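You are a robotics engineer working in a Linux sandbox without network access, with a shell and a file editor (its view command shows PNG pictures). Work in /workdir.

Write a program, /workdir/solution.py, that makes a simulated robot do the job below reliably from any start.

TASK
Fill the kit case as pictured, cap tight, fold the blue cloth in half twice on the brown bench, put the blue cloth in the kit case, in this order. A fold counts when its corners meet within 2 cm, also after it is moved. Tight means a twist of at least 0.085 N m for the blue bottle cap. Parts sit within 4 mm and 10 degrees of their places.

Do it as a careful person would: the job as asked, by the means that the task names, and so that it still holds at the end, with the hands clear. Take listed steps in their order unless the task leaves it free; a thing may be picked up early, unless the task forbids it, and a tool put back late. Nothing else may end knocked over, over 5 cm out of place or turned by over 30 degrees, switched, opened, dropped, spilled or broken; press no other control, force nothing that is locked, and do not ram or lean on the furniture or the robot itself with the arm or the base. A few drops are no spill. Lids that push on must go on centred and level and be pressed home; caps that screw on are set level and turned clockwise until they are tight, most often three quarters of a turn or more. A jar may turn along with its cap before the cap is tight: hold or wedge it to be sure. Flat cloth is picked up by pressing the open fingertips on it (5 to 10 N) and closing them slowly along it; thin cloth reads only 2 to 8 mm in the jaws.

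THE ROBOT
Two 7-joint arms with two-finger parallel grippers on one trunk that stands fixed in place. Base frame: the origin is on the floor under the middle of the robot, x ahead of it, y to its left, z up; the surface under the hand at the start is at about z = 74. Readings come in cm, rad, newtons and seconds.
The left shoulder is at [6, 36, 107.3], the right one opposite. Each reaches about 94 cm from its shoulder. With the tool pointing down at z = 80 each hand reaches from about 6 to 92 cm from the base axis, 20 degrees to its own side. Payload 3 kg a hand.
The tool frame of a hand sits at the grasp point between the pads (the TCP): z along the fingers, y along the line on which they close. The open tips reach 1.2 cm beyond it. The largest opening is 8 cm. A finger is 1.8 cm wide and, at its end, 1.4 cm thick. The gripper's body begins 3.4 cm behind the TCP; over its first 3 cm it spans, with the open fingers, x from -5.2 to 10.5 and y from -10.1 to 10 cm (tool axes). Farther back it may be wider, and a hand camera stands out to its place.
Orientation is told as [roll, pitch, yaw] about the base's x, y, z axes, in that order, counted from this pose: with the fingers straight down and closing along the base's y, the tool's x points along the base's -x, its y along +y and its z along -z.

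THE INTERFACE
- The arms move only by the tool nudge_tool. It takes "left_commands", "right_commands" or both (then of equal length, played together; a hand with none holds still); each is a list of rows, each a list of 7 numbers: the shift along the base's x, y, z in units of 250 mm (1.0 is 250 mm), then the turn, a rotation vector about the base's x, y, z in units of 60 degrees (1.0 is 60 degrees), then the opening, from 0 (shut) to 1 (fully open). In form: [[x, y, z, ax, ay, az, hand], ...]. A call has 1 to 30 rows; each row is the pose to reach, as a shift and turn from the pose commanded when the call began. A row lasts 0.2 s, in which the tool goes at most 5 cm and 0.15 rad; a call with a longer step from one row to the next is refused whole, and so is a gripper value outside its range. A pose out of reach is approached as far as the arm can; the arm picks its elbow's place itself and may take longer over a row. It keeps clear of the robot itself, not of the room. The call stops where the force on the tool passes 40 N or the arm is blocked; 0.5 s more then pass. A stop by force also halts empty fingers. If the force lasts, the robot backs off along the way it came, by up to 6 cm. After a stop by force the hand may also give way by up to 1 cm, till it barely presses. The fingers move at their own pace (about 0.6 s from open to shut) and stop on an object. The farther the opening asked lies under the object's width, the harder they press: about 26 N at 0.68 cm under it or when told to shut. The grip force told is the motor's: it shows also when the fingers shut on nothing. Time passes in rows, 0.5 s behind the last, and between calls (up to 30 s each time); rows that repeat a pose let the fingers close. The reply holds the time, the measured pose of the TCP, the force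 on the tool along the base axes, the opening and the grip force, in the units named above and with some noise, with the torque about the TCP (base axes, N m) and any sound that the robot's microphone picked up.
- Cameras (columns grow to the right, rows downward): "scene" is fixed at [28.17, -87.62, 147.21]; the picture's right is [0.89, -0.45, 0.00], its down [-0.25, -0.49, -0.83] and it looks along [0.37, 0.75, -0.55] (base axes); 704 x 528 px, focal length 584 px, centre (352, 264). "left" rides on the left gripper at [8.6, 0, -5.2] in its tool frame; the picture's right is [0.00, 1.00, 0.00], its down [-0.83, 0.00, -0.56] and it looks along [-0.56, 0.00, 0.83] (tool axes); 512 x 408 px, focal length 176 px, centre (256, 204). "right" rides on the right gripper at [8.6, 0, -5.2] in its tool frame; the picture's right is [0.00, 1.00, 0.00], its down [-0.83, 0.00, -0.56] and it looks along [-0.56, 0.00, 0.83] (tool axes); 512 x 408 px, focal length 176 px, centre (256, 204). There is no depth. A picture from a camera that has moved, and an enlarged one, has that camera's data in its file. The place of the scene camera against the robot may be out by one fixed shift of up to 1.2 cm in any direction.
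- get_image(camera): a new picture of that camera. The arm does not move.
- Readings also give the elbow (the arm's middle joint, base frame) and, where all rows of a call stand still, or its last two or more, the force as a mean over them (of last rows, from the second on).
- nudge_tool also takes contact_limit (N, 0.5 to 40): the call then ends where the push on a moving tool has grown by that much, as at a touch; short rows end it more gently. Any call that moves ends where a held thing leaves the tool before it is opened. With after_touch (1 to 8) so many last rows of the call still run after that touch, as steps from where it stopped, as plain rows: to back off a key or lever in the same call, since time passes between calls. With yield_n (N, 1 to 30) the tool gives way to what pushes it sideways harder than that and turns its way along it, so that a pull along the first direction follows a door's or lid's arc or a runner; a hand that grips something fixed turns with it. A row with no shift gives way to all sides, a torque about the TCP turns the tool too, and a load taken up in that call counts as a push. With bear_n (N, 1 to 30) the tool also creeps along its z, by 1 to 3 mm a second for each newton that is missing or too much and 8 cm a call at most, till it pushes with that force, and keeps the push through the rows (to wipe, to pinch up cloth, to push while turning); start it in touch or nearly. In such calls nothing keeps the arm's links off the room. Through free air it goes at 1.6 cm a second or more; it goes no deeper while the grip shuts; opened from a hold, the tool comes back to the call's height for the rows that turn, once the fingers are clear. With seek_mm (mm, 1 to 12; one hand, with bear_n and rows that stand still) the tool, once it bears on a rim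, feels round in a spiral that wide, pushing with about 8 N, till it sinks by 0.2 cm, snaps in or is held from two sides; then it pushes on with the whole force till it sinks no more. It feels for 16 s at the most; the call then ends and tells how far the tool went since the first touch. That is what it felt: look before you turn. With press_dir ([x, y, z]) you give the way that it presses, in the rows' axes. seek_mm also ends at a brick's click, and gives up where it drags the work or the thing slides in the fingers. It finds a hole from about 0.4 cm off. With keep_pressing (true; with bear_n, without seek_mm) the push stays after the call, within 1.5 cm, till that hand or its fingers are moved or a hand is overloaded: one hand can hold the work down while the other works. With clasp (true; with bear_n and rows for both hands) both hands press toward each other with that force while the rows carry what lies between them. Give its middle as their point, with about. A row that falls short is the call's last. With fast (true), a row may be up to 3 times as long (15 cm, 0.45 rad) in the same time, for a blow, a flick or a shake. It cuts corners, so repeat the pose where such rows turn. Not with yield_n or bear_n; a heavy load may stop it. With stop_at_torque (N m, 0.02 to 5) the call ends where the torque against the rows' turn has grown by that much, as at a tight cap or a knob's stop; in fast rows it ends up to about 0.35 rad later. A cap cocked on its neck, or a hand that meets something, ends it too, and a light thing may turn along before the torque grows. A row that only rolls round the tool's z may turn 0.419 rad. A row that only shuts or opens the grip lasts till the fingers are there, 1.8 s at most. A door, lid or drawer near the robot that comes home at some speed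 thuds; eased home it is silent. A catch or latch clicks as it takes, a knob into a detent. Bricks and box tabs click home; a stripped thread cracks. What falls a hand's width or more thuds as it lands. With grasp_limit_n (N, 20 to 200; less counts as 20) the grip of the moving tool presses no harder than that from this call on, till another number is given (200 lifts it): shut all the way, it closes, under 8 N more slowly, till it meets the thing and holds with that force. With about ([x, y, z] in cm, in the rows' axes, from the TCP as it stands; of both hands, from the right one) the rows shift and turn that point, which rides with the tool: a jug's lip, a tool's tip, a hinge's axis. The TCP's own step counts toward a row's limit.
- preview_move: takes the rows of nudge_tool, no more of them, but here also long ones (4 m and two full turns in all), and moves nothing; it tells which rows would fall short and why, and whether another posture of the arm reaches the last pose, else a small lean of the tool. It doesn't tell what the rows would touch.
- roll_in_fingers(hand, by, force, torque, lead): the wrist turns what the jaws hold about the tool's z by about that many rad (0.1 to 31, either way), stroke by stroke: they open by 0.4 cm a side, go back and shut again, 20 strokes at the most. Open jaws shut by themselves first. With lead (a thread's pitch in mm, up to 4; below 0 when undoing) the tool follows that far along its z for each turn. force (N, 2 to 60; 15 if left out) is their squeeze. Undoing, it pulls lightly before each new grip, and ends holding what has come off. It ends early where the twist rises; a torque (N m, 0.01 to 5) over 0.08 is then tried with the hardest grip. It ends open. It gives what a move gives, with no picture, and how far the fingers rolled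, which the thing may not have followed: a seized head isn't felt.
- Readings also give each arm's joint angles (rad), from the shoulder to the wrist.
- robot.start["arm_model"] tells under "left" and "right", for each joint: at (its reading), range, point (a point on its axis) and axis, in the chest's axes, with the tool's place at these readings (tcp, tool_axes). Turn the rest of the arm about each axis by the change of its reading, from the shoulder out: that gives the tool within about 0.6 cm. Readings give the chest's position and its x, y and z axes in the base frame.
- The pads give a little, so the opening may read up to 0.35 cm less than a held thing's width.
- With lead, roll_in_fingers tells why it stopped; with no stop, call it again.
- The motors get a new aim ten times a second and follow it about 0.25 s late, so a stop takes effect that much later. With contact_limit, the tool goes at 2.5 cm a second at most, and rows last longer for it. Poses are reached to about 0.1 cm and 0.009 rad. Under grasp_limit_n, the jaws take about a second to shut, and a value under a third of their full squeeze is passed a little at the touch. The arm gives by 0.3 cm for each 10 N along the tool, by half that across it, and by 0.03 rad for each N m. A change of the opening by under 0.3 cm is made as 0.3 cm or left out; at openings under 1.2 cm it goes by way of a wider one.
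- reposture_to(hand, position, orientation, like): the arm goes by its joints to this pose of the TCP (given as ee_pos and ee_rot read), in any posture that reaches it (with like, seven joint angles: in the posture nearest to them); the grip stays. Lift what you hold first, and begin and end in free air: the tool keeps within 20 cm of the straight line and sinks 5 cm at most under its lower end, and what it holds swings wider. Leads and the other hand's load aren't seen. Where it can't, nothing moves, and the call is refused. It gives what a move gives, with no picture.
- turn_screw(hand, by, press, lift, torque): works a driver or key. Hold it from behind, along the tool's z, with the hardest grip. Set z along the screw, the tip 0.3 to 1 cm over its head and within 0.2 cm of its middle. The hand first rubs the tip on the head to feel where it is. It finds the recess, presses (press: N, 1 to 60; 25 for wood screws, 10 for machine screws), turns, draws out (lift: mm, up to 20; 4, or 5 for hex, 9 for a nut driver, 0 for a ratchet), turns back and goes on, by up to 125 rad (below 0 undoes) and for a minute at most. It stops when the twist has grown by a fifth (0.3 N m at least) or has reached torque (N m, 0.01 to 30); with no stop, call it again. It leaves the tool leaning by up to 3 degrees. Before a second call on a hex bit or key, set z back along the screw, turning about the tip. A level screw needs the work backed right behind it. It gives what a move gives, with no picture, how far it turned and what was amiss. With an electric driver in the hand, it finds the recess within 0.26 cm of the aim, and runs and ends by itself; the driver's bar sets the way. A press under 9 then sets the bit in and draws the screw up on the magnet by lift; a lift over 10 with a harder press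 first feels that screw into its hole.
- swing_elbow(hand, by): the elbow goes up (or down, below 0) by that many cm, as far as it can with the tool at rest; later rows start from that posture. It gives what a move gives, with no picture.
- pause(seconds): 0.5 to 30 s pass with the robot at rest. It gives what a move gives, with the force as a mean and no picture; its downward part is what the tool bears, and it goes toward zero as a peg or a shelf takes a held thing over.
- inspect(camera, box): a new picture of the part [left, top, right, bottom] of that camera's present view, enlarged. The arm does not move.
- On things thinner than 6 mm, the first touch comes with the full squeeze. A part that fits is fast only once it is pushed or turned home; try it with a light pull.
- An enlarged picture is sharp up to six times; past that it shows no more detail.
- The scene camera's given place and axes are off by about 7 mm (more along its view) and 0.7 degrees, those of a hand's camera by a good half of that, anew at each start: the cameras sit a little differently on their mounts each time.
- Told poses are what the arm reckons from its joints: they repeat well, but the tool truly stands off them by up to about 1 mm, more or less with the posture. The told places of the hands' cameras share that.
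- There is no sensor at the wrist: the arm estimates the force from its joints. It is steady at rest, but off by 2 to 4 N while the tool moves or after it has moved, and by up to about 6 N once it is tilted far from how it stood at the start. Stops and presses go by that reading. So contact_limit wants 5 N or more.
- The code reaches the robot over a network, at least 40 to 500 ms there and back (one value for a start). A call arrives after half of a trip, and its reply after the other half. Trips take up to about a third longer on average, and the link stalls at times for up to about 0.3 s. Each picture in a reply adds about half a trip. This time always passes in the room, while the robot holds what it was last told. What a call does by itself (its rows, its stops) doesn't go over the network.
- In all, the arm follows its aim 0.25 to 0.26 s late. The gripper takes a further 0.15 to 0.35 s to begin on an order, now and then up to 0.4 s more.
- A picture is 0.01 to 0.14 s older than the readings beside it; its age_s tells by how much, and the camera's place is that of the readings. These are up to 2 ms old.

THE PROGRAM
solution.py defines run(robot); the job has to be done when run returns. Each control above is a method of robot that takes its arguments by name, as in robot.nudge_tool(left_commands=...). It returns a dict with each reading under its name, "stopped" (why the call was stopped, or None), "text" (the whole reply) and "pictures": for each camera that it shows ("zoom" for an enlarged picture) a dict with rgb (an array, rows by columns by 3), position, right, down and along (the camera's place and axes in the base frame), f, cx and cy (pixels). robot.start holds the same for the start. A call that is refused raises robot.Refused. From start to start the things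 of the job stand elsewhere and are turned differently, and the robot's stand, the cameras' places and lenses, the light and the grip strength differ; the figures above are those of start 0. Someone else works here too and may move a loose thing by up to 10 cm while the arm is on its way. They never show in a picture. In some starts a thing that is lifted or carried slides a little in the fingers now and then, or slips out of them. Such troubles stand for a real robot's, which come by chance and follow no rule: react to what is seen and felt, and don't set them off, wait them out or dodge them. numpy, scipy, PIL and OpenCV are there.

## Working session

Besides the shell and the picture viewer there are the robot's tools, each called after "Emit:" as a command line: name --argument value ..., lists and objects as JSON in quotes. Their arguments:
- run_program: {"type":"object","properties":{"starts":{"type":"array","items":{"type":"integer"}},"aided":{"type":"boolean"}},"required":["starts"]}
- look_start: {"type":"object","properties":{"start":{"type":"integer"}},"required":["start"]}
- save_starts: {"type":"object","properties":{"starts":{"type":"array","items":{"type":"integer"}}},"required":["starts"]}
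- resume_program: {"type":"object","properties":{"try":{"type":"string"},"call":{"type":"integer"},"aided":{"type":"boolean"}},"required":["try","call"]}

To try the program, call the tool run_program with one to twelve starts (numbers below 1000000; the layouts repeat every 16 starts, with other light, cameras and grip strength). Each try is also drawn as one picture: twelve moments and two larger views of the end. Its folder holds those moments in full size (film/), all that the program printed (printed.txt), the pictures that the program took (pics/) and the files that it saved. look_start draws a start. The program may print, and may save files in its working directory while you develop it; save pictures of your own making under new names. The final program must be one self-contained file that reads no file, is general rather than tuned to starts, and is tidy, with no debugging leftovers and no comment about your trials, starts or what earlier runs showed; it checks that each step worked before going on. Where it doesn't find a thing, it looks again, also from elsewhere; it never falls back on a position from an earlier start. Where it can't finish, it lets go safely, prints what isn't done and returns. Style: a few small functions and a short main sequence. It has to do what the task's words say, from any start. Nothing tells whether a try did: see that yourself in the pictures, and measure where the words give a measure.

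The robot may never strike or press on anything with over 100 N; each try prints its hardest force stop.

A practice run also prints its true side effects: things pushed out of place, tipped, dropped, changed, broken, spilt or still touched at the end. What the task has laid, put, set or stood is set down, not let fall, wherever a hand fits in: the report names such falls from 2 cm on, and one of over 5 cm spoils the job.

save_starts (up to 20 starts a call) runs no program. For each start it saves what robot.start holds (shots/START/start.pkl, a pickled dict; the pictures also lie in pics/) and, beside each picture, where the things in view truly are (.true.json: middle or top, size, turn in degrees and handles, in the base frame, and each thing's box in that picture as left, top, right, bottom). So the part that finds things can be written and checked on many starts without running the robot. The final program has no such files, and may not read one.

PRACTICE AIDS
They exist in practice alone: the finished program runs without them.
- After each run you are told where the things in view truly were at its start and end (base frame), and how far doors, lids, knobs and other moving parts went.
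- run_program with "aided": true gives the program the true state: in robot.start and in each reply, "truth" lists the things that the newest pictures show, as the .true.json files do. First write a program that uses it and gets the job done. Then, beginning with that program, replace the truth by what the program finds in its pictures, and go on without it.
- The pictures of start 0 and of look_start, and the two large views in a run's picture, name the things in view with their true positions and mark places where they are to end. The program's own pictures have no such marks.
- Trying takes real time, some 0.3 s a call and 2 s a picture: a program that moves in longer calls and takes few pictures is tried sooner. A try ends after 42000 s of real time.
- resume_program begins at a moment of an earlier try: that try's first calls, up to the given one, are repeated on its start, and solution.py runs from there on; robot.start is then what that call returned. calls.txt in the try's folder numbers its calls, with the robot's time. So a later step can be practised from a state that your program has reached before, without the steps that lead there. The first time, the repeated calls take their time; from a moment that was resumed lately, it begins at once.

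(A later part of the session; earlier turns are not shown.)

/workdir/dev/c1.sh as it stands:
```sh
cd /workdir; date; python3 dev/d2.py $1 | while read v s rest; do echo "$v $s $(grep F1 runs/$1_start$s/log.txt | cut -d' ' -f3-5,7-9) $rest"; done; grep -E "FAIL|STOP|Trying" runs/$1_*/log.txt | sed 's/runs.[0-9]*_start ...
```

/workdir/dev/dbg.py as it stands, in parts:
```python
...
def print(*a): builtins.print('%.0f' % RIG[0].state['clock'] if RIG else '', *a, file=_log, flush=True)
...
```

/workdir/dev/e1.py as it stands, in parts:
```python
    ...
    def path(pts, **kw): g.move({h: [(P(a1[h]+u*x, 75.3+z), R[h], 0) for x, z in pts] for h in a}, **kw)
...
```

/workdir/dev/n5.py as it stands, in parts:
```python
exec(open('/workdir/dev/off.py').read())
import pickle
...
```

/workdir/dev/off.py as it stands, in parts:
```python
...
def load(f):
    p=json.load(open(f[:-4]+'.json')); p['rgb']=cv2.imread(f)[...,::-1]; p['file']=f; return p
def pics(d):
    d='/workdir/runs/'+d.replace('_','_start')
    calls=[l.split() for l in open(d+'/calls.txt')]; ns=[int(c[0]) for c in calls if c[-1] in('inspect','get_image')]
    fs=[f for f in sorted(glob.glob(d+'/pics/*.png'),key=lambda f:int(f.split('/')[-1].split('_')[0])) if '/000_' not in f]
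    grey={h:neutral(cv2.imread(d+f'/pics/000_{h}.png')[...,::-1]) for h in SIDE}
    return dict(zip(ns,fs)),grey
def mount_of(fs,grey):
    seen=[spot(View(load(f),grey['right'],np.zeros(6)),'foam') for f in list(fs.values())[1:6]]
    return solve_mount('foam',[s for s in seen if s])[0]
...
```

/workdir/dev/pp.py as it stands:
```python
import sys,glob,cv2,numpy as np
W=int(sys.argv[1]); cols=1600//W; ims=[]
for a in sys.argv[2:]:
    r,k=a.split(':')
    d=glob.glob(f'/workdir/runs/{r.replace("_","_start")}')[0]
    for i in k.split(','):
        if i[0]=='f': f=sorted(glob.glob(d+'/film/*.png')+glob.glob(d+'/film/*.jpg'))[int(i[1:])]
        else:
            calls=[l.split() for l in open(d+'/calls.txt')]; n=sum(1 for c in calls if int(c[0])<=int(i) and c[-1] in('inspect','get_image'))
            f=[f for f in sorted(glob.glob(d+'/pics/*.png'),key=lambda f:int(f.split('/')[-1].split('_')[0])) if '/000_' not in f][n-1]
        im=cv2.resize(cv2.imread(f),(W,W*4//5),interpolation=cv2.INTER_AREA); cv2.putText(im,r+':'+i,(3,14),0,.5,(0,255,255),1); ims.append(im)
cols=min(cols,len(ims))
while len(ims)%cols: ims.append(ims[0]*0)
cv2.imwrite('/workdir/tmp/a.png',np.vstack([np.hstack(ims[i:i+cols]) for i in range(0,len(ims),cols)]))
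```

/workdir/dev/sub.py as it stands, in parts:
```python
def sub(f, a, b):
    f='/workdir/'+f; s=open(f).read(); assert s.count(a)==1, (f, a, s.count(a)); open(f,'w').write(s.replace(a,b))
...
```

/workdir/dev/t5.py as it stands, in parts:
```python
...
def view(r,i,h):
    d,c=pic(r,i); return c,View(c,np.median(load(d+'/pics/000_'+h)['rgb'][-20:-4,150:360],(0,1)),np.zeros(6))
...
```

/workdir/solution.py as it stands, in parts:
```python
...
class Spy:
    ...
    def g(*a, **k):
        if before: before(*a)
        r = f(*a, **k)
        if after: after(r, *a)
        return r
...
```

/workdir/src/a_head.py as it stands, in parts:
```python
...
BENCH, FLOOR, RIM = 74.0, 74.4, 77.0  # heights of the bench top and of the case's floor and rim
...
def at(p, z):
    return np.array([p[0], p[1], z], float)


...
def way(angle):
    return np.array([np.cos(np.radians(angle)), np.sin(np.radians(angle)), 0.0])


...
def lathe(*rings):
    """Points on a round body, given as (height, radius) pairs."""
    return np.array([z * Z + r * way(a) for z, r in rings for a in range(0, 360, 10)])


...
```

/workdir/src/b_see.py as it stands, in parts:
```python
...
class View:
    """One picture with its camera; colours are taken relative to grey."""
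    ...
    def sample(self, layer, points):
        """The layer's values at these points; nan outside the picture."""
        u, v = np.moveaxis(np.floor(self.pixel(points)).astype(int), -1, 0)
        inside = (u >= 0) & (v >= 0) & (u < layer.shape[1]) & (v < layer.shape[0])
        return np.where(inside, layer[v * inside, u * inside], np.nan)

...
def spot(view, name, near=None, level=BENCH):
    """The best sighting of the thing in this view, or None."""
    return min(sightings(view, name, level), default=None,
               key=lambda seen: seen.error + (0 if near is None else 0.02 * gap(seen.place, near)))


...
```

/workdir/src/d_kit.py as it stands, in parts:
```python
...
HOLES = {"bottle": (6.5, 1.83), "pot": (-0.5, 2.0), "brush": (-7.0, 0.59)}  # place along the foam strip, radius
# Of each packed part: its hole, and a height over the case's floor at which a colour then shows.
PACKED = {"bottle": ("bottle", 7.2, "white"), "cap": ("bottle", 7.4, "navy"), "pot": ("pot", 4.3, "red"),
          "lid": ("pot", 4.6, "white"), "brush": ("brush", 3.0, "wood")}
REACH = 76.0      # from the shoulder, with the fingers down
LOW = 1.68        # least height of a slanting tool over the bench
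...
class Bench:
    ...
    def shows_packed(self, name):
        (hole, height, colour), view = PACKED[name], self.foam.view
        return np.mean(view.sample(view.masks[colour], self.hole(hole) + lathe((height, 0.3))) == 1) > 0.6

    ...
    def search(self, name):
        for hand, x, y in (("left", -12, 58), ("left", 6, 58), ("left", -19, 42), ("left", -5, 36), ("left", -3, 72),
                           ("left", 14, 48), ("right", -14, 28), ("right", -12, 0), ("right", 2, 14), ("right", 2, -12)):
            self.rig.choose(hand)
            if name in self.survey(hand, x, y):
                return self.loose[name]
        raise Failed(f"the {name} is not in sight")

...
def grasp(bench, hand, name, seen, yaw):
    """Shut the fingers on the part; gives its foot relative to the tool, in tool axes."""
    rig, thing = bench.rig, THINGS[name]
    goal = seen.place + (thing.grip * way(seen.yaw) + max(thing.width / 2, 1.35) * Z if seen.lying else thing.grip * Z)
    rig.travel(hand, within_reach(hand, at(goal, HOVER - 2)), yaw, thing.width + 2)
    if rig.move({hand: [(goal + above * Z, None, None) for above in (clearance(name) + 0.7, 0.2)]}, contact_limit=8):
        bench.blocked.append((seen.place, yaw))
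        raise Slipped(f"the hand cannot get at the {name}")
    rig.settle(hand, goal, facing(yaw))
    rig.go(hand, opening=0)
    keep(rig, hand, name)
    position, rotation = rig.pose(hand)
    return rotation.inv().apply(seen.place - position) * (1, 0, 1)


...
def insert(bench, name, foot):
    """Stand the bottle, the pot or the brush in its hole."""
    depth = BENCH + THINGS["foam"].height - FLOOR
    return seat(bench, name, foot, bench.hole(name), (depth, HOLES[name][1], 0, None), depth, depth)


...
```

```bash
cd /workdir && d=runs/162_start302; sed -n '325,460p' $d/calls.txt | awk '{printf "%s:%s:%s  ", $1,$2,$NF}'; cat dev/dbc.py; cat dev/d2.py
```

```text
325:596.7:nudge_tool  326:597.5:reposture_to  327:603.1:nudge_tool  328:603.2:inspect  329:605.1:nudge_tool  330:609.1:nudge_tool  331:609.8:nudge_tool  332:610.6:nudge_tool  333:611.4:nudge_tool  334:612.1:nudge_tool  335:613.3:nudge_tool  336:614.9:nudge_tool  337:616.0:nudge_tool  338:617.6:nudge_tool  339:618.4:reposture_to  340:623.3:nudge_tool  341:623.4:inspect  342:624.2:reposture_to  343:627.2:nudge_tool  344:628.8:reposture_to  345:631.8:nudge_tool  346:631.8:inspect  347:634.6:nudge_tool  348:634.7:inspect  349:638.0:nudge_tool  350:638.0:inspect  351:642.4:nudge_tool  352:643.2:reposture_to  353:648.0:nudge_tool  354:648.0:inspect  355:649.5:nudge_tool  356:653.5:nudge_tool  357:654.2:nudge_tool  358:655.0:nudge_tool  359:655.7:nudge_tool  360:656.5:nudge_tool  361:658.1:nudge_tool  362:663.0:nudge_tool  363:663.9:nudge_tool  364:664.0:inspect  365:665.4:nudge_tool  366:666.2:nudge_tool  367:666.9:nudge_tool  368:667.7:nudge_tool  369:668.4:nudge_tool  370:671.6:nudge_tool  371:673.4:nudge_tool  372:675.2:nudge_tool  373:676.0:reposture_to  374:679.3:nudge_tool  375:681.2:reposture_to  376:684.2:nudge_tool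  377:684.2:inspect  378:685.0:reposture_to  379:688.0:nudge_tool  380:691.0:nudge_tool  381:691.0:inspect  382:694.0:nudge_tool  383:694.1:inspect  384:697.3:nudge_tool  385:697.3:inspect  386:699.6:nudge_tool  387:699.6:inspect  388:703.1:nudge_tool  389:703.2:inspect  390:706.3:nudge_tool  391:706.3:inspect  392:710.2:nudge_tool  393:711.1:reposture_to  394:715.5:nudge_tool  395:715.5:inspect  396:716.7:reposture_to  397:721.1:nudge_tool  398:723.8:nudge_tool  399:723.9:inspect  400:725.4:reposture_to  401:727.5:nudge_tool  402:727.6:inspect  403:729.3:reposture_to  404:732.9:nudge_tool  405:735.0:nudge_tool  406:735.1:inspect  
def OC(): return np.array(TRUTH['cloth']['own_corners'])
def S2(tag, r=None):
    if 'cloth' not in TRUTH: return print(tag, r and r.size.round(1))
    t = TRUTH['cloth']; c = OC()[[3, 0, 1, 2]]; d = c[1:]-c[0]
    print(tag, 'x', *['%4.1f' % v for v in d[:, 0]], ' y', *['%4.1f' % v for v in d[:, 1]], ' z', *['%3.1f' % v for v in d[:, 2]], 'top %.1f' % (t['top_z']-74), r and r.size.round(1), 'SP %.1f' % cdist(c, c).max())
wrap(None, 'pinch', lambda r, rig, h, *a: print('  shut #%d' % rig.robot.n, h, HELD['t'] + '=%s' % rig.width(h)))
wrap(None, 'unjam', lambda r, rig, h: print('  shut #%d UNJAM' % rig.robot.n, 'u%s' % rig.width(h)))
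wrap(None, 'shortfall', lambda r, b: print('short %.1f' % r))
def _sv(r, b, near, size, h):
    if h == 0.3: print('f1err', *((OC()[0]-OC()[3]).round(1), (OC()[1]-OC()[2]).round(1)) if TRUTH else (), r.size.round(1))
    if h > 0.4: S2('case ' if h > 0.8 else 'fold2', r)
wrap(None, 'survey_cloth', _sv)
wrap(None, 'keep_cloth', None, lambda rig, *h: (rig.state['stopped'] or min(map(rig.width, h)) < 0.15) and print('keep #%d' % rig.robot.n, [rig.width(k) for k in h]))
def _tl(r, rig, h, point, rot, o):
    R = rig.pose(h)[1]; HELD['t'] = 't%.1f/%.2f' % (abs(np.degrees(np.arcsin(R.apply(Y)[2]))), r - point[2] - TIP)
wrap(None, 'touch', _tl)
import sys,glob,re,numpy as np
def P(l): 
    m=re.search(r' x (.*) y (.*) z (.*) top (\S+) .*SP (\S+)',l); return [np.array(g.split(),float) for g in m.groups()]
f=lambda a:' '.join('%d'%round(10*v) for v in a)
for run in sys.argv[1:]:
  rows=[]
  for d in glob.glob(f'/workdir/runs/{run}_*'):
    L=open(d+'/log.txt').read().split('\n'); v=''.join(l.split('variant')[1] for l in L if 'variant' in l).replace("'",'').replace(' ',''); v=v or "-"
    S=[l for l in L if ' SP ' in l and 'TIDY' not in l]; C=[l for l in S if 'case' in l]; B=[l for l in S if 'fold2' in l]; Q=[l for l in S if 'pinched' in l]; sh=[l.split()[-1] for l in L if '  shut' in l]
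    if not C or not B: rows.append(f"{v} {d.split('start')[1]} -- {sh}"); continue
    b,c=P(B[-1]),P(C[0]); q=P(Q[-1]) if Q else b; k=[i for i,l in enumerate(L) if 'f1err' in l][0]; sh=[l.split()[-1] for l in L[k:] if '  shut' in l]
    rows.append(f"{v} {d.split('start')[1]} B {f(b[0])}|{f(b[1])} ={b[4][0]} dP {f(q[0]-b[0])}|{f(q[1]-b[1])} C {f(c[0])}|{f(c[1])} ={c[4][0]} w{' '.join(sh)} s{' '.join(l.split()[-1] for l in L if ' short ' in l)}"+''.join(f"\n    > {f(P(l)[0])}|{f(P(l)[1])} ={P(l)[4][0]}" for l in C[1:]).replace('\n   ',''))
  print('\n'.join(sorted(rows)))
```

```bash
cd /workdir && python3 dev/pp.py 800 162_302:377,364 && cat dev/off.py
```

```text
import glob,json,sys,os
_src=''.join(open('/workdir/src/'+f).read() for f in ('a_head.py','b_see.py','c_rig.py','d_kit.py','e_cloth.py'))
exec(_src)
np.set_printoptions(precision=2,suppress=True,linewidth=200)
def load(f):
    p=json.load(open(f[:-4]+'.json')); p['rgb']=cv2.imread(f)[...,::-1]; p['file']=f; return p
def pics(d):
    d='/workdir/runs/'+d.replace('_','_start')
    calls=[l.split() for l in open(d+'/calls.txt')]; ns=[int(c[0]) for c in calls if c[-1] in('inspect','get_image')]
    fs=[f for f in sorted(glob.glob(d+'/pics/*.png'),key=lambda f:int(f.split('/')[-1].split('_')[0])) if '/000_' not in f]
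    grey={h:neutral(cv2.imread(d+f'/pics/000_{h}.png')[...,::-1]) for h in SIDE}
    return dict(zip(ns,fs)),grey
def mount_of(fs,grey):
    seen=[spot(View(load(f),grey['right'],np.zeros(6)),'foam') for f in list(fs.values())[1:6]]
    return solve_mount('foam',[s for s in seen if s])[0]
def sheet(ims,cols,W=400):
    ims=[cv2.resize(i,(W,W*4//5),interpolation=cv2.INTER_AREA) for i in ims]
    while len(ims)%cols: ims.append(ims[0]*0)
    cv2.imwrite('/workdir/tmp/a.png',np.vstack([np.hstack(ims[i:i+cols]) for i in range(0,len(ims),cols)]))
```

View /workdir/tmp/a.png

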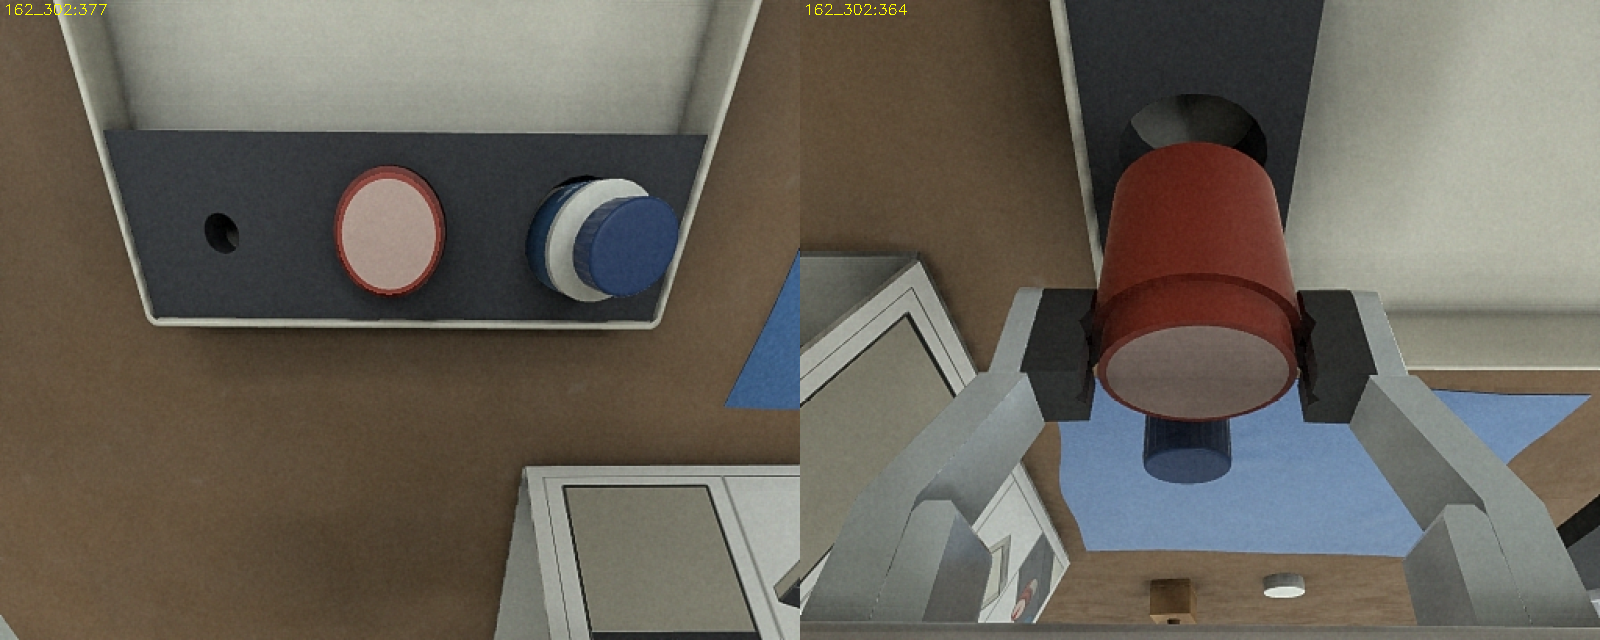

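```bash
cd /workdir && cat > dev/t_pk.py <<'E'
exec(open('/workdir/dev/off.py').read())
from multiprocessing import Pool
import pickle
def one(d):
    out=[]
    try: fs,grey=pics(d)
    except Exception as e: return out
    if len(fs)<8: return out
    try: m=mount_of(fs,grey)
    except Exception: return out
    for n,f in fs.items():
        j=json.load(open(f[:-4]+'.json'))
        if abs(j['position'][2]-97.2)<1.0 and j['along'][0]>0.5 and j['position'][1]<-15 and abs(j['f']/176-2.2)<2.0:
            p=load(f); v=View(p,grey['right'],m); s=spot(v,'foam')
            if not s: continue
            row={}
            for name,(hole,h,c) in PACKED.items():
                H=at(s.place+HOLES[hole][0]*way(s.yaw+90),FLOOR)
                pts=H+lathe((h,0.3))
                row[name]=[np.mean(v.sample(v.masks[c],pts)==1)]+[np.nanmedian(v.sample(l,pts)) for l in (v.warm,v.purple,v.light)]
            H=at(s.place+HOLES['pot'][0]*way(s.yaw+90),FLOOR)
            row['ring']=np.mean(np.any([v.sample(v.masks['red'],H+lathe((4.2,r)))==1 for r in (1.5,1.6,1.7,1.8,1.9,2.0)],0))
            out.append((d,n,row))
    return out
ds=[os.path.basename(d).replace('_start','_') for d in sorted(glob.glob('/workdir/runs/1[0-9][0-9]_*')) if os.path.exists(d+'/pics') and os.path.exists(d+'/calls.txt') and len(open(d+'/calls.txt').readlines())>200]
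print(len(ds))
with Pool(8) as p: R=sum(p.map(one,ds),[])
pickle.dump(R,open('/workdir/tmp/pk.pkl','wb')); print(len(R))
E
nproc; time python3 dev/t_pk.py
```

```text
2
34
260
real	0m7.189s
user	0m12.442s
sys	0m1.111s
```

```bash
cd /workdir && cat > dev/t_pk2.py <<'E'
import pickle,numpy as np
R=pickle.load(open('/workdir/tmp/pk.pkl','rb'))
np.set_printoptions(precision=2,suppress=True,linewidth=200)
import matplotlib; matplotlib.use('Agg'); import matplotlib.pyplot as plt
E
python3 dev/t_pk2.py 2>&1 | tail -1
cat > dev/t_pk2.py <<'E'
import pickle,numpy as np,cv2
R=pickle.load(open('/workdir/tmp/pk.pkl','rb'))
np.set_printoptions(precision=2,suppress=True,linewidth=200)
print(len(set(r[0] for r in R)))
for name in ('bottle','cap','pot','lid','brush'):
    A=np.array([r[2][name] for r in R]); y=A[:,0]>0.6
    print(name,'yes',y.sum(),'min',A[y].min(0),'max',A[y].max(0),'mid',((A[:,0]>0.05)&(A[:,0]<0.95)).sum())
A=np.array([r[2]['pot']+[r[2]['ring'],r[2]['lid'][0]] for r in R])
for tag,y in (('open',(A[:,0]>.6)|(A[:,1]>.17)&(A[:,3]>1.3)),('lid',A[:,5]>.6),('empty',A[:,3]<1.0)):
    print(tag,y.sum(),A[y].min(0),A[y].max(0))
for r in R:
    if r[0]=='162_302': print(r[1],{k:np.array(v) for k,v in r[2].items()})
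E
python3 dev/t_pk2.py
```

```text
ModuleNotFoundError: No module named 'matplotlib'
34
bottle yes 36 min [ 1.   -0.   -0.05  2.26] max [1.   0.07 0.05 2.61] mid 0
cap yes 211 min [ 0.61 -0.77  0.05  0.55] max [ 1.   -0.05  0.21  0.9 ] mid 43
pot yes 36 min [0.83 0.18 0.08 1.78] max [1.   0.26 0.17 1.99] mid 2
lid yes 198 min [ 0.61 -0.   -0.06  0.91] max [1.   0.22 0.06 2.53] mid 34
brush yes 54 min [ 0.92  0.63 -0.14  0.63] max [ 1.    0.78 -0.    0.74] mid 4
open 37 [0.06 0.18 0.06 1.78 1.   0.  ] [1.   0.26 0.17 1.99 1.   0.92]
lid 198 [ 0.   -0.   -0.06  0.91  0.    0.61] [0.06 0.22 0.06 2.53 1.   1.  ]
empty 73 [ 0.    0.02 -0.05  0.73  0.    0.  ] [0.   0.12 0.04 1.   0.   1.  ]
15 {'bottle': array([ 0.  , -0.06,  0.03,  0.72]), 'cap': array([ 0.28, -0.06,  0.03,  0.73]), 'pot': array([ 0.  ,  0.07, -0.04,  1.1 ]), 'lid': array([ 1.  ,  0.07, -0.04,  1.1 ]), 'brush': array([ 0.  , -0.02, -0.05,  0.15]), 'ring': array(0.)}
48 {'bottle': array([ 0.  , -0.07,  0.03,  0.72]), 'cap': array([ 0.19, -0.06,  0.02,  0.73]), 'pot': array([ 0.  ,  0.08, -0.05,  1.1 ]), 'lid': array([ 1.  ,  0.08, -0.06,  1.1 ]), 'brush': array([ 0.  , -0.08, -0.05,  0.15]), 'ring': array(0.)}
107 {'bottle': array([ 0.  , -0.06,  0.02,  0.71]), 'cap': array([ 0.17, -0.07,  0.02,  0.71]), 'pot': array([ 0.  ,  0.07, -0.06,  1.12]), 'lid': array([ 1.  ,  0.07, -0.06,  1.11]), 'brush': array([ 0.  , -0.12, -0.  ,  0.13]), 'ring': array(0.)}
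184 {'bottle': array([ 1.  ,  0.05, -0.05,  2.32]), 'cap': array([ 0.  ,  0.05, -0.06,  2.33]), 'pot': array([ 0.  ,  0.07, -0.05,  1.1 ]), 'lid': array([ 1.  ,  0.07, -0.05,  1.11]), 'brush': array([ 0.  , -0.01, -0.02,  0.17]), 'ring': array(0.)}
199 {'bottle': array([ 1.  ,  0.05, -0.05,  2.4 ]), 'cap': array([ 0.  ,  0.05, -0.05,  2.41]), 'pot': array([ 0.  ,  0.07, -0.05,  1.11]), 'lid': array([ 1.  ,  0.07, -0.05,  1.11]), 'brush': array([ 0.  , -0.09,  0.01,  0.16]), 'ring': array(0.)}
279 {'bottle': array([ 0.  , -0.62,  0.11,  0.81]), 'cap': array([ 1.  , -0.62,  0.1 ,  0.81]), 'pot': array([ 0.  ,  0.07, -0.05,  1.12]), 'lid': array([ 1.  ,  0.07, -0.05,  1.12]), 'brush': array([ 0.06, -0.04, -0.07,  0.15]), 'ring': array(0.)}
316 {'bottle': array([ 0.  , -0.62,  0.1 ,  0.82]), 'cap': array([ 1.  , -0.62,  0.09,  0.82]), 'pot': array([ 0.  ,  0.07, -0.05,  1.14]), 'lid': array([ 1.  ,  0.07, -0.05,  1.14]), 'brush': array([ 0.  , -0.06,  0.03,  0.2 ]), 'ring': array(0.)}
341 {'bottle': array([ 0.  , -0.64,  0.1 ,  0.8 ]), 'cap': array([ 0.97, -0.63,  0.1 ,  0.8 ]), 'pot': array([ 0.  ,  0.07, -0.06,  1.15]), 'lid': array([ 1.  ,  0.07, -0.06,  1.14]), 'brush': array([ 0.  , -0.07, -0.01,  0.17]), 'ring': array(0.)}
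377 {'bottle': array([ 0.  , -0.62,  0.12,  0.82]), 'cap': array([ 1.  , -0.63,  0.11,  0.81]), 'pot': array([0.06, 0.22, 0.06, 1.89]), 'lid': array([0.92, 0.22, 0.06, 1.88]), 'brush': array([ 0.  , -0.09, -0.03,  0.15]), 'ring': array(1.)}
```

```bash
cd /workdir && sed -i "s|            out.append((d,n,row))|            row['rr']=[np.mean(v.sample(v.masks[c],H+lathe((h,r)))==1) for c,h in (('red',4.3),('white',4.3)) for r in (1.6,1.7,1.8,1.9)]\n            out.append((d,n,row))|" dev/t_pk.py && python3 dev/t_pk.py && cat > dev/t_pk2.py <<'E'
import pickle,numpy as np,cv2
R=pickle.load(open('/workdir/tmp/pk.pkl','rb'))
np.set_printoptions(precision=2,suppress=True,linewidth=200)
A=np.array([r[2]['pot']+r[2]['rr'] for r in R])
for tag,y in (('open',(A[:,3]>1.5)&(A[:,3]<2.05)),('lid',A[:,3]>=2.05),('empty',A[:,3]<=1.5)):
    print(tag,y.sum(),A[y].min(0),A[y].max(0))
A=np.array([r[2]['bottle']+r[2]['cap'] for r in R])
for tag,y in (('open',(A[:,3]>1.5)),('cap',A[:,1]<-.3),('empty',(A[:,3]<=1.5)&(A[:,1]>-.3))):
    print(tag,y.sum(),A[y].min(0),A[y].max(0))
A=np.array([r[2]['brush'] for r in R])
for tag,y in (('in',(A[:,3]>.4)),('empty',A[:,3]<=.4)):
    print(tag,y.sum(),A[y].min(0),A[y].max(0))
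E
python3 dev/t_pk2.py
```

```text
34
260
open 37 [0.06 0.18 0.06 1.78 1.   1.   1.   0.69 0.   0.   0.   0.  ] [1.   0.26 0.17 1.99 1.   1.   1.   1.   0.   0.   0.   0.  ]
lid 86 [ 0.   -0.   -0.04  2.28  0.    0.    0.    0.    1.    1.    1.    0.83] [0.   0.07 0.05 2.53 0.   0.   0.   0.   1.   1.   1.   1.  ]
empty 137 [ 0.    0.02 -0.06  0.73  0.    0.    0.    0.    0.    0.    0.    0.  ] [0.   0.12 0.04 1.15 0.   0.   0.   0.   0.33 0.28 0.14 0.  ]
open 36 [ 1.   -0.   -0.05  2.26  0.   -0.   -0.06  2.26] [1.   0.07 0.05 2.61 0.   0.07 0.05 2.62]
cap 176 [ 0.   -0.77  0.1   0.74  0.97 -0.77  0.09  0.75] [ 0.   -0.58  0.22  0.9   1.   -0.59  0.21  0.9 ]
empty 48 [ 0.   -0.1   0.02  0.42  0.   -0.11  0.02  0.55] [ 0.   -0.03  0.11  0.78  1.   -0.03  0.11  0.79]
in 54 [ 0.92  0.63 -0.14  0.63] [ 1.    0.78 -0.    0.74]
empty 206 [ 0.   -0.13 -0.07  0.09] [0.08 0.08 0.14 0.2 ]
```

```bash
cd /workdir && cat dev/sub.py && python3 - <<'E'
import re
p='src/d_kit.py'; s=open(p).read()
a=s.index('# Of each packed part'); b=s.index('REACH = 76.0')
s=s[:a]+'''# Of each packed part: its hole, and a ring (height over the case's floor, radius) on which a colour then shows.
PACKED = {"bottle": ("bottle", (7.2, 0.3), "white"), "cap": ("bottle", (7.4, 0.3), "blue"), "pot": ("pot", (4.3, 1.7), "red"),
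          "lid": ("pot", (4.3, 1.7), "white"), "brush": ("brush", (3.0, 0.3), "wood")}
'''+s[b:]
s=s.replace('''        (hole, height, colour), view = PACKED[name], self.foam.view
        return np.mean(view.sample(view.masks[colour], self.hole(hole) + lathe((height, 0.3))) == 1) > 0.6''','''        (hole, ring, colour), view = PACKED[name], self.foam.view
        return np.mean(view.sample(view.masks[colour], self.hole(hole) + lathe(ring)) == 1) > 0.6''')
open(p,'w').write(s)
E
sh dev/c1.sh 162 | grep -v -E "STOP|Trying"; grep -A30 "LAY" runs/162_start311/log.txt | cut -c1-200;  grep -B6 "LAY" runs/162_start311/log.txt | cut -c1-200
```

```text
def sub(f, a, b):
    f='/workdir/'+f; s=open(f).read(); assert s.count(a)==1, (f, a, s.count(a)); open(f,'w').write(s.replace(a,b))
def between(f, a, b, new):
    f='/workdir/'+f; s=open(f).read(); i=s.index(a); j=s.index(b,i) if b else len(s); open(f,'w').write(s[:i]+new+s[j:])
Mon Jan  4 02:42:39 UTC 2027
- 298 L 7 -2 R 3 5 B -4 -1 -1|1 6 0 =0.9 dP -1 0 2|1 2 10 C -5 -2 -2|-1 0 1 =0.8 wt1.4/0.12=0.35 t0.5/0.29=0.45 s0.2
- 299 L 6 -7 R 1 5 B 2 -3 -1|-1 2 -5 =1.0 dP -1 1 2|2 3 10 C -1 -3 0|1 0 2 =0.9 wt1.3/0.13=0.34 t0.7/0.24=0.53 s0.1
- 300 L 11 -3 R 8 7 B -1 2 -1|0 -3 -8 =1.3 dP -1 0 2|1 3 11 C -1 4 2|-1 -1 3 =0.8 wt1.7/0.17=0.48 t0.6/0.21=0.34 s0.1
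- 301 L 4 -4 R -2 4 B -4 -2 3|-1 3 -6 =1.2 dP -2 2 0|2 2 -2 C -5 6 8|-3 1 -12 =1.6 wt1.2/0.14=0.34 t1.2/0.19=0.36 s1.3 1.2 1.1 > -6 6 8|-3 2 -10 =1.6 > -5 7 9|-2 2 -9 =1.6 > -5 7 12|-2 3 -3 =1.8
- 302  -- []
- 303 L 7 -5 R 8 3 B -4 2 -3|0 12 3 =1.5 dP 0 0 1|1 1 3 C -4 2 -5|0 14 1 =1.7 wt1.5/0.17=0.32 t0.9/0.23=0.36 s1.4 1.2 1.3 rad) > -4 3 -11|0 14 3 =1.8 > -4 4 -11|0 14 2 =1.9 > -4 4 -5|1 12 8 =1.5
- 306 L 6 -5 R 5 3 B -5 0 -2|-1 -2 -8 =1.3 dP -1 -1 4|1 2 11 C -3 3 4|3 3 5 =0.9 wt1.4/0.10=0.51 t0.6/0.25=0.38 s0.1
- 307 L 7 -6 R 7 3 B -3 3 0|-2 4 -3 =1.0 dP 0 -1 0|1 2 10 C -5 0 -3|-1 1 3 =0.7 wt1.6/0.13=0.49 t0.8/0.26=0.63 s0.1
- 309 L 9 -4 R 5 5 B -2 3 -2|0 8 -3 =1.2 dP 0 -4 -5|1 -2 -6 C -6 -7 -14|-2 -5 -17 =2.3 wt1.4/0.16=0.3 t0.6/0.25=0.36 s1.3 0.4 > -6 -7 -14|-1 -2 -7 =1.8
- 310 L -1 -14 R 5 4 B -3 2 -3|-2 7 -4 =1.4 dP 0 -1 1|2 0 7 C -5 -3 -4|1 0 -2 =0.8 wt1.4/0.12=0.32 t0.9/0.27=0.46 s0.2
- 311 L 30 -4 R -1 9 B 29 4 5|2 8 -5 =2.9 dP -2 1 0|3 4 7 C 23 18 17|12 21 11 =3.4 wt1.5/0.12=1.01 u1.17 t1.6/0.15=0.26 t0.7/0.27=0.78 s1.7 0.5 > 26 20 19|15 25 24 =3.7
- 312 L 8 -4 R 7 5 B -2 3 -1|-1 12 6 =1.6 dP -1 0 3|1 3 3 C -2 5 1|0 15 5 =1.8 wt1.4/0.13=0.47 t0.5/0.26=0.36 s1.1 0.7 0.8 > -2 7 -3|0 17 11 =2.0 > -2 7 -4|0 17 9 =2.0 > -2 9 -2|0 16 11 =2.0
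runs/162_start302/log.txt:0
506 LAY -12 -21 3 -19
524 f1err [ 3.  -0.4  0.8] [-0.1  0.9  0.1] [15.5 31.1]
524 F1 L 30 -4 8 R -1 9 1 size 15.5 drag -6 -3 half 12.3 laid -12 -19 1 | 6 -21 1 seen 0 -1 | -3 0 held -4 21 -17 | -9 -22 -10
552   shut #283 left t1.5/0.12=1.01
555   shut #286 UNJAM u1.17
575   shut #296 left t1.6/0.15=0.26
598 fold2 x  3.1  0.8  0.7  y  0.1  0.9 -0.4  z 0.1 0.0 0.2 top 4.4 [16.1 15.6] SP 3.1
613 fold2 x  2.9  0.4  0.5  y  0.2  0.8 -0.5  z 0.4 0.0 0.2 top 4.4 [16.1 15.6] SP 2.9
630   shut #321 right t0.7/0.27=0.78
630 pinched x  2.7  0.5  0.5  y  0.5  1.2  0.2  z 0.4 0.0 0.2 top 4.4 None SP 2.8
654 case  x  2.3  1.8  1.7  y  1.2  2.1  1.1  z 0.9 1.9 1.6 top 4.5 [16.6 15.1] SP 3.4
654 short 1.7
675 case  x  2.6  2.0  1.9  y  1.5  2.5  2.4  z 0.9 1.9 2.0 top 3.9 [16.6 15.1] SP 3.7
675 short 0.5
675 The job is done.
321   #174 heard: snap
343 locate #183 left brush [0.1  0.03] 6 
377 locate #200 right brush [-0.04 -0.  ] 81 
409   seat brush True 1 [80.92] [ 0.03 -0.03] 1.00
478   shut #251 right t0.7/0.12=0.21
493   shut #258 left t1.0/0.15=0.36
506 LAY -12 -21 3 -19
```

```bash
cd /workdir && grep -n inspect runs/162_start311/calls.txt | awk '{printf "%s ", $1}' | tr ' ' '\n' | tail -22 | cut -d: -f1 | tr '\n' ' '; python3 dev/pp.py 530 162_311:254,265,270,275,305,340
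```

```text
200 214 226 228 230 237 244 246 253 262 263 270 274 276 278 291 304 309 312 314 330 339 
```

View /workdir/tmp/a.png

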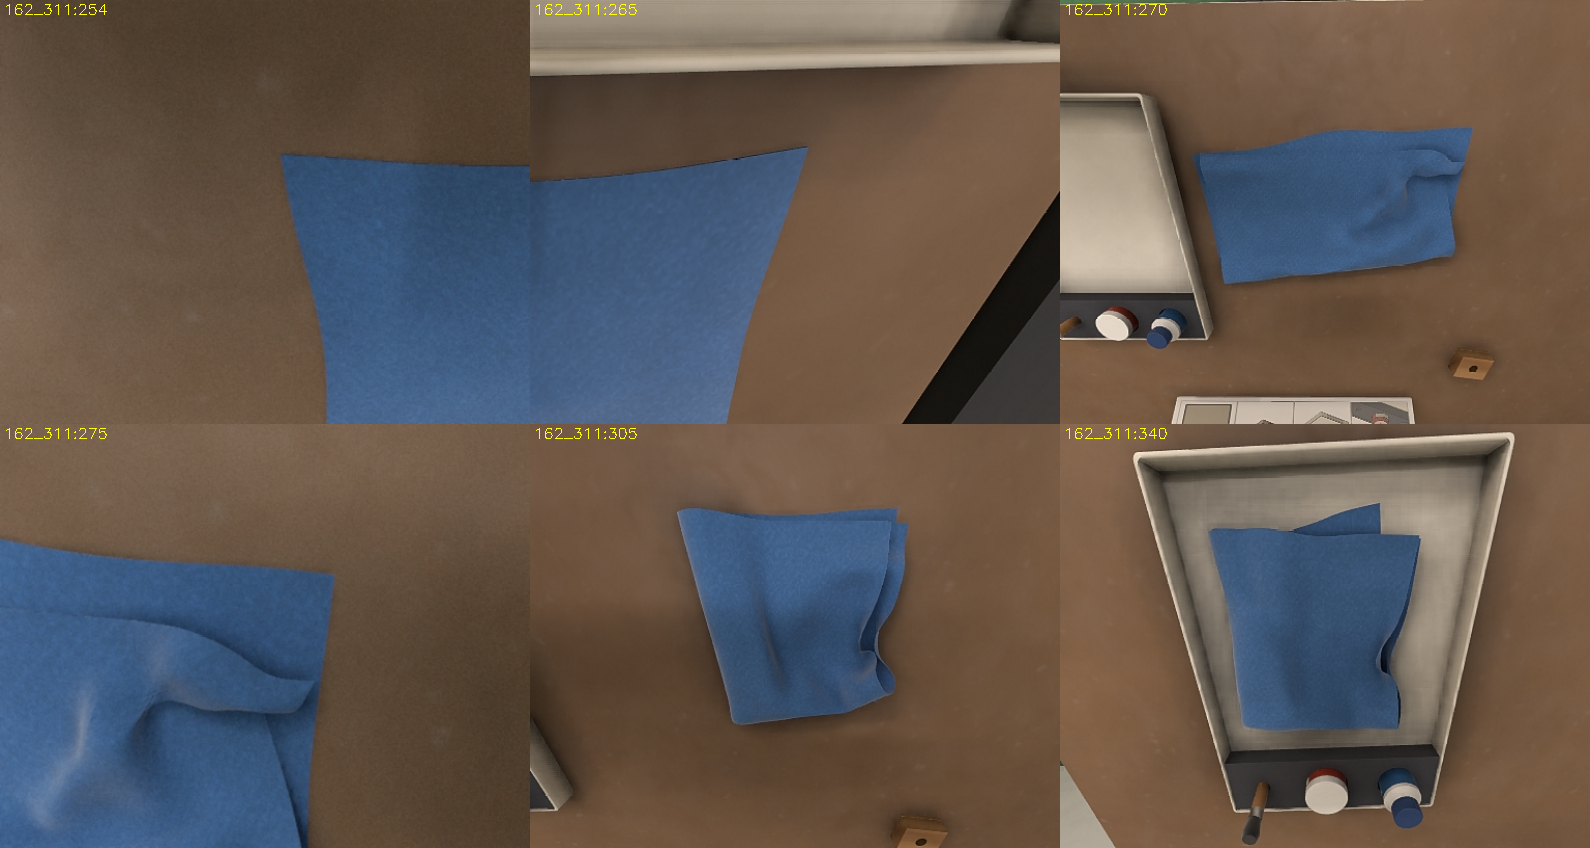

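```bash
cd /workdir && cat > dev/t_w.py <<'E'
import glob,re,numpy as np
rows=[]
for d in sorted(glob.glob('/workdir/runs/1[4-9][0-9]_*')):
    try: L=open(d+'/log.txt').read().split('\n')
    except: continue
    w={}
    for l in L:
        m=re.search(r'shut #\d+ (left|right) (t\S+)=(\S+)',l)
        if m: w[m[1]]=(float(m[3]),m[2])
        m=re.search(r'F1 L (\S+) (\S+) (\S+) R (\S+) (\S+) (\S+) .* held (.*) \| (.*)',l)
        if m and len(w)==2:
            rows.append((w['left'][0],w['left'][1],d.split('/')[-1],'L',m[1],m[2],m[3],m[7]))
            rows.append((w['right'][0],w['right'][1],d.split('/')[-1],'R',m[4],m[5],m[6],m[8])); break
print(len(rows), np.unique([r[0] for r in rows],return_counts=True))
for r in sorted(rows):
    if r[0]>0.26 or np.hypot(int(r[4]),int(r[5]))>14: print(*r)
E
python3 dev/t_w.py
```

```text
22 (array([0.18, 0.19, 0.2 , 0.21, 0.22, 0.23, 0.24, 0.36]), array([1, 1, 2, 7, 5, 4, 1, 1]))
0.23 t0.9/0.08 162_start310 L -1 -14 1 -2 20 -13
0.36 t1.0/0.15 162_start311 L 30 -4 8 -4 21 -17
```

```bash
cd /workdir && grep -h -E "F1|shut" runs/15[0-9]_start0/log.txt | head -12 | cut -c1-200; cat > dev/t_w.py <<'E'
import glob,re,numpy as np
rows=[]
for d in sorted(glob.glob('/workdir/runs/1[1-9][0-9]_*')):
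    try: L=open(d+'/log.txt').read().split('\n')
    except: continue
    w={}
    for l in L:
        m=re.search(r'shut #\d+ (left|right) .*?([\d.]+)$',l)
        if m: w[m[1]]=(float(m[2]),'')
        m=re.search(r'F1 L (\S+) (\S+) (\S+) R (\S+) (\S+) (\S+)',l)
        if m and len(w)==2:
            rows.append((w['left'][0],w['left'][1],d.split('/')[-1],'L',m[1],m[2],m[3]))
            rows.append((w['right'][0],w['right'][1],d.split('/')[-1],'R',m[4],m[5],m[6])); break
print(len(rows), np.unique([r[0] for r in rows],return_counts=True))
for r in sorted(rows):
    if r[0]>0.26 or np.hypot(int(r[4]),int(r[5]))>14 and int(r[2][:3])>125: print(*r)
E
python3 dev/t_w.py
```

```text
83   shut #43 right 0.24
99   shut #50 left 0.0
115   shut #59 left 0.22
148 F1 L 8 -8 15 R 8 5 1 size 15.9 drag 1 0 half 12.2 laid 23 6 1 | 18 4 1 seen -2 0 | 0 0 held 1 2 5 | -4 -23 -11
84   shut #43 right 0.22
99   shut #50 left 0.24
133 F1 L 0 -2 4 R -3 4 1 size 15.5 drag 1 0 half 12.3 laid 2 -2 1 | 0 -4 1 seen -1 1 | 0 0 held -3 25 -12 | -6 -24 -10
160   shut #74 left 0.38
228   shut #102 right 0.67
83   shut #43 right 0.24
99   shut #50 left 0.22
133 F1 L 8 -2 3 R 6 4 1 size 15.7 drag 1 0 half 12.4 laid 2 1 1 | -3 -1 1 seen -2 0 | 2 0 held -3 25 -13 | -2 -23 -12
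162 (array([0.18, 0.19, 0.2 , 0.21, 0.22, 0.23, 0.24, 0.25, 0.26, 0.27, 0.36]), array([ 6,  9, 13, 19, 60, 37, 11,  3,  2,  1,  1]))
0.21  152_start10 R 14 5 1
0.22  152_start10 L 16 -3 1
0.22  152_start26 L 16 -4 1
0.22  152_start28 L 15 -3 1
0.22  152_start29 L -35 -5 29
0.22  152_start4 R 15 2 3
0.22  156_start12 L 14 -1 0
0.23  152_start13 L 14 -2 2
0.23  162_start310 L -1 -14 1
0.25  156_start17 L -15 -8 33
0.27  154_start1 L 9 -3 10
0.36  162_start311 L 30 -4 8
```

```bash
cd /workdir && cat > dev/t_m.py <<'E'
import glob,re,numpy as np,sys,collections
def PP(l): 
    m=re.search(r' x (.*) y (.*) z (.*) top (\S+) .*SP (\S+)',l); return [np.array(g.split(),float) for g in m.groups()]
def table(lo,hi=999):
  rows=[]
  for d in sorted(glob.glob('/workdir/runs/[0-9][0-9][0-9]_*')):
    n=int(d.split('/')[-1][:3]); st=int(d.split('start')[1])
    if not lo<=n<=hi: continue
    try: L=open(d+'/log.txt').read().split('\n'); src=open(d+'/solution.py').read()
    except: continue
    P=eval(re.search(r'^P = (.*)$',src,re.M)[1]); m=re.search(r'^VS = (.*)$',src,re.M)
    if m and any('variant' in l for l in L): VS=eval(m[1]); P.update(VS[st//16%len(VS)])
    S=[l for l in L if ' SP ' in l]; C=[PP(l) for l in S if 'case' in l]; B=[PP(l) for l in S if 'fold2' in l]; Q=[PP(l) for l in S if 'pinched' in l]
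    if not B or not any('f1err' in l for l in L): continue
    k=[i for i,l in enumerate(L) if 'f1err' in l][0]; sh=[l.split()[-1] for l in L[k:] if '  shut' in l]
    F=[np.array(re.search(r'F1 L (\S+) (\S+) \S+ R (\S+) (\S+)',l).groups(),int) for l in L if 'F1 L' in l]
    rows.append(dict(n=n,st=st,P=P,B=B[-1],Q=Q[-1] if Q else None,C=C,sh=sh,F=F[0] if F else None))
  return rows
f=lambda a:' '.join('%d'%round(10*v) for v in a)
if __name__=='__main__':
  G=collections.defaultdict(list)
  for r in table(135): G[r['P'].get('more')].append(r)
  for k,rs in G.items():
    print('more',k,len(rs),sorted(set(r['n'] for r in rs)))
    print('   ',' ; '.join('%s>%s'%(f(r['B'][1][1:]),f(r['C'][0][1][1:]) if r['C'] else '') for r in sorted(rs,key=lambda r:r['B'][1][1])))
E
python3 dev/t_m.py
```

```text
Traceback (most recent call last):
  File "/workdir/dev/t_m.py", line 22, in <module>
    for r in table(135): G[r['P'].get('more')].append(r)
             ~~~~~^^^^^
  File "/workdir/dev/t_m.py", line 11, in table
    P=eval(re.search(r'^P = (.*)$',src,re.M)[1]); m=re.search(r'^VS = (.*)$',src,re.M)
           ~~~~~~~~~~~~~~~~~~~~~~~~~~~~~~~~~^^^
TypeError: 'NoneType' object is not subscriptable
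```

```bash
cd /workdir && python3 - <<'E'
import sys; sys.path.insert(0,'dev')
from sub import *
sub('dev/t_m.py',"    P=eval(re.search(r'^P = (.*)$',src,re.M)[1]); m=re.search(r'^VS = (.*)$',src,re.M)\n    if m and any('variant' in l for l in L): VS=eval(m[1]); P.update(VS[st//16%len(VS)])",
"""    try:
      P=eval(re.search(r'^P = (.*)$',src,re.M)[1]); m=re.search(r'^VS = (.*)$',src,re.M)
      if m and any('variant' in l for l in L): VS=eval(m[1]); P.update(VS[st//16%len(VS)])
    except Exception: continue""")
E
python3 dev/t_m.py
```

```text
Traceback (most recent call last):
  File "/workdir/dev/t_m.py", line 24, in <module>
    for r in table(135): G[r['P'].get('more')].append(r)
             ~~~~~^^^^^
  File "/workdir/dev/t_m.py", line 15, in table
    S=[l for l in L if ' SP ' in l]; C=[PP(l) for l in S if 'case' in l]; B=[PP(l) for l in S if 'fold2' in l]; Q=[PP(l) for l in S if 'pinched' in l]
                                        ~~^^^
  File "/workdir/dev/t_m.py", line 3, in PP
    m=re.search(r' x (.*) y (.*) z (.*) top (\S+) .*SP (\S+)',l); return [np.array(g.split(),float) for g in m.groups()]
                                                                                                             ^^^^^^^^
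AttributeError: 'NoneType' object has no attribute 'groups'
```

```bash
cd /workdir && sed -i "s/S=\[l for l in L if ' SP ' in l\]/S=[l for l in L if ' SP ' in l and ' top ' in l and ' z ' in l]/" dev/t_m.py && python3 dev/t_m.py
```

```text
more 1.5 12 [144]
    5 12>-1 7 ; 7 2>-2 -16 ; 7 -1>0 -14 ; 8 1>-6 -20 ; 9 0>0 -10 ; 10 5>0 -15 ; 10 2>16 2 ; 10 1>5 -6 ; 10 2>0 -15 ; 11 3>15 3 ; 12 4>3 -11 ; 15 7>16 3
more 1.05 24 [148, 149]
    -66 -121>-17 -113 ; 0 -11>-2 -13 ; 1 0>1 5 ; 1 -8>-2 -17 ; 1 -6>1 -12 ; 3 -3>1 -11 ; 3 -8>1 -11 ; 3 -3>0 2 ; 4 -3>0 2 ; 4 -1>-1 1 ; 4 1>-3 -17 ; 4 -4>-4 -19 ; 5 -1>1 -9 ; 5 -4>1 2 ; 6 -3>0 -14 ; 6 -3>1 -12 ; 6 -5>0 -8 ; 6 -2>1 2 ; 6 -4>0 -16 ; 7 -3>1 -14 ; 7 -2>-2 -11 ; 9 -2>0 3 ; 10 -1>-4 -18 ; 12 3>8 12
more 0.85 12 [153]
    0 -8>-1 2 ; 1 -9>-1 -12 ; 1 -8>1 -14 ; 1 -7>2 -9 ; 2 -6>0 -7 ; 2 -8>0 1 ; 3 -4>-1 2 ; 6 -7>-1 -16 ; 6 -6>-3 -18 ; 7 0>-1 -8 ; 7 -3>0 0 ; 13 5>13 1
more 0.95 57 [154, 155, 156, 159, 162]
    -20 -47>0 -41 ; -3 -8>-1 3 ; -2 -8>-6 1 ; -2 -6>-5 -11 ; -2 -8>-3 0 ; -2 -13>1 -14 ; -2 -8>3 5 ; -1 -8>-1 2 ; -1 -7>1 4 ; -1 -8>-1 0 ; -1 -6>0 3 ; -1 -8>-1 -14 ; 0 -7>-2 -1 ; 0 -7>0 5 ; 0 -5>-1 3 ; 2 -5>-1 2 ; 2 -8>-5 -18 ; 2 -5>2 5 ; 2 -5>0 -16 ; 2 -6>1 2 ; 2 -5>0 2 ; 3 -3>3 5 ; 3 -5>3 5 ; 3 -5>-2 0 ; 3 -6>0 -15 ; 3 -6>-2 -18 ; 3 -6>0 -15 ; 3 -6>1 -12 ; 4 -3>-5 -8 ; 4 -4>-2 -18 ; 4 -5>-1 3 ; 4 -1>-2 -16 ; 4 -6>1 4 ; 4 -3>2 5 ; 4 -3>1 3 ; 5 -6>0 2 ; 5 -2>-3 -10 ; 5 -6>-2 -17 ; 5 -3>0 3 ; 6 -4>1 5 ; 6 -2>0 2 ; 6 -2>-1 -10 ; 6 0>0 1 ; 7 -3>-3 -21 ; 7 -4>0 -2 ; 8 -16>-1 -41 ; 8 1>-3 -18 ; 8 -3>-5 -17 ; 8 -5>21 11 ; 9 -11>1 -11 ; 9 -1>-2 -38 ; 9 -8>10 -2 ; 12 3>14 1 ; 12 6>15 5 ; 13 -5>14 2 ; 14 7>19 23 ; 16 -23>5 -24
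```

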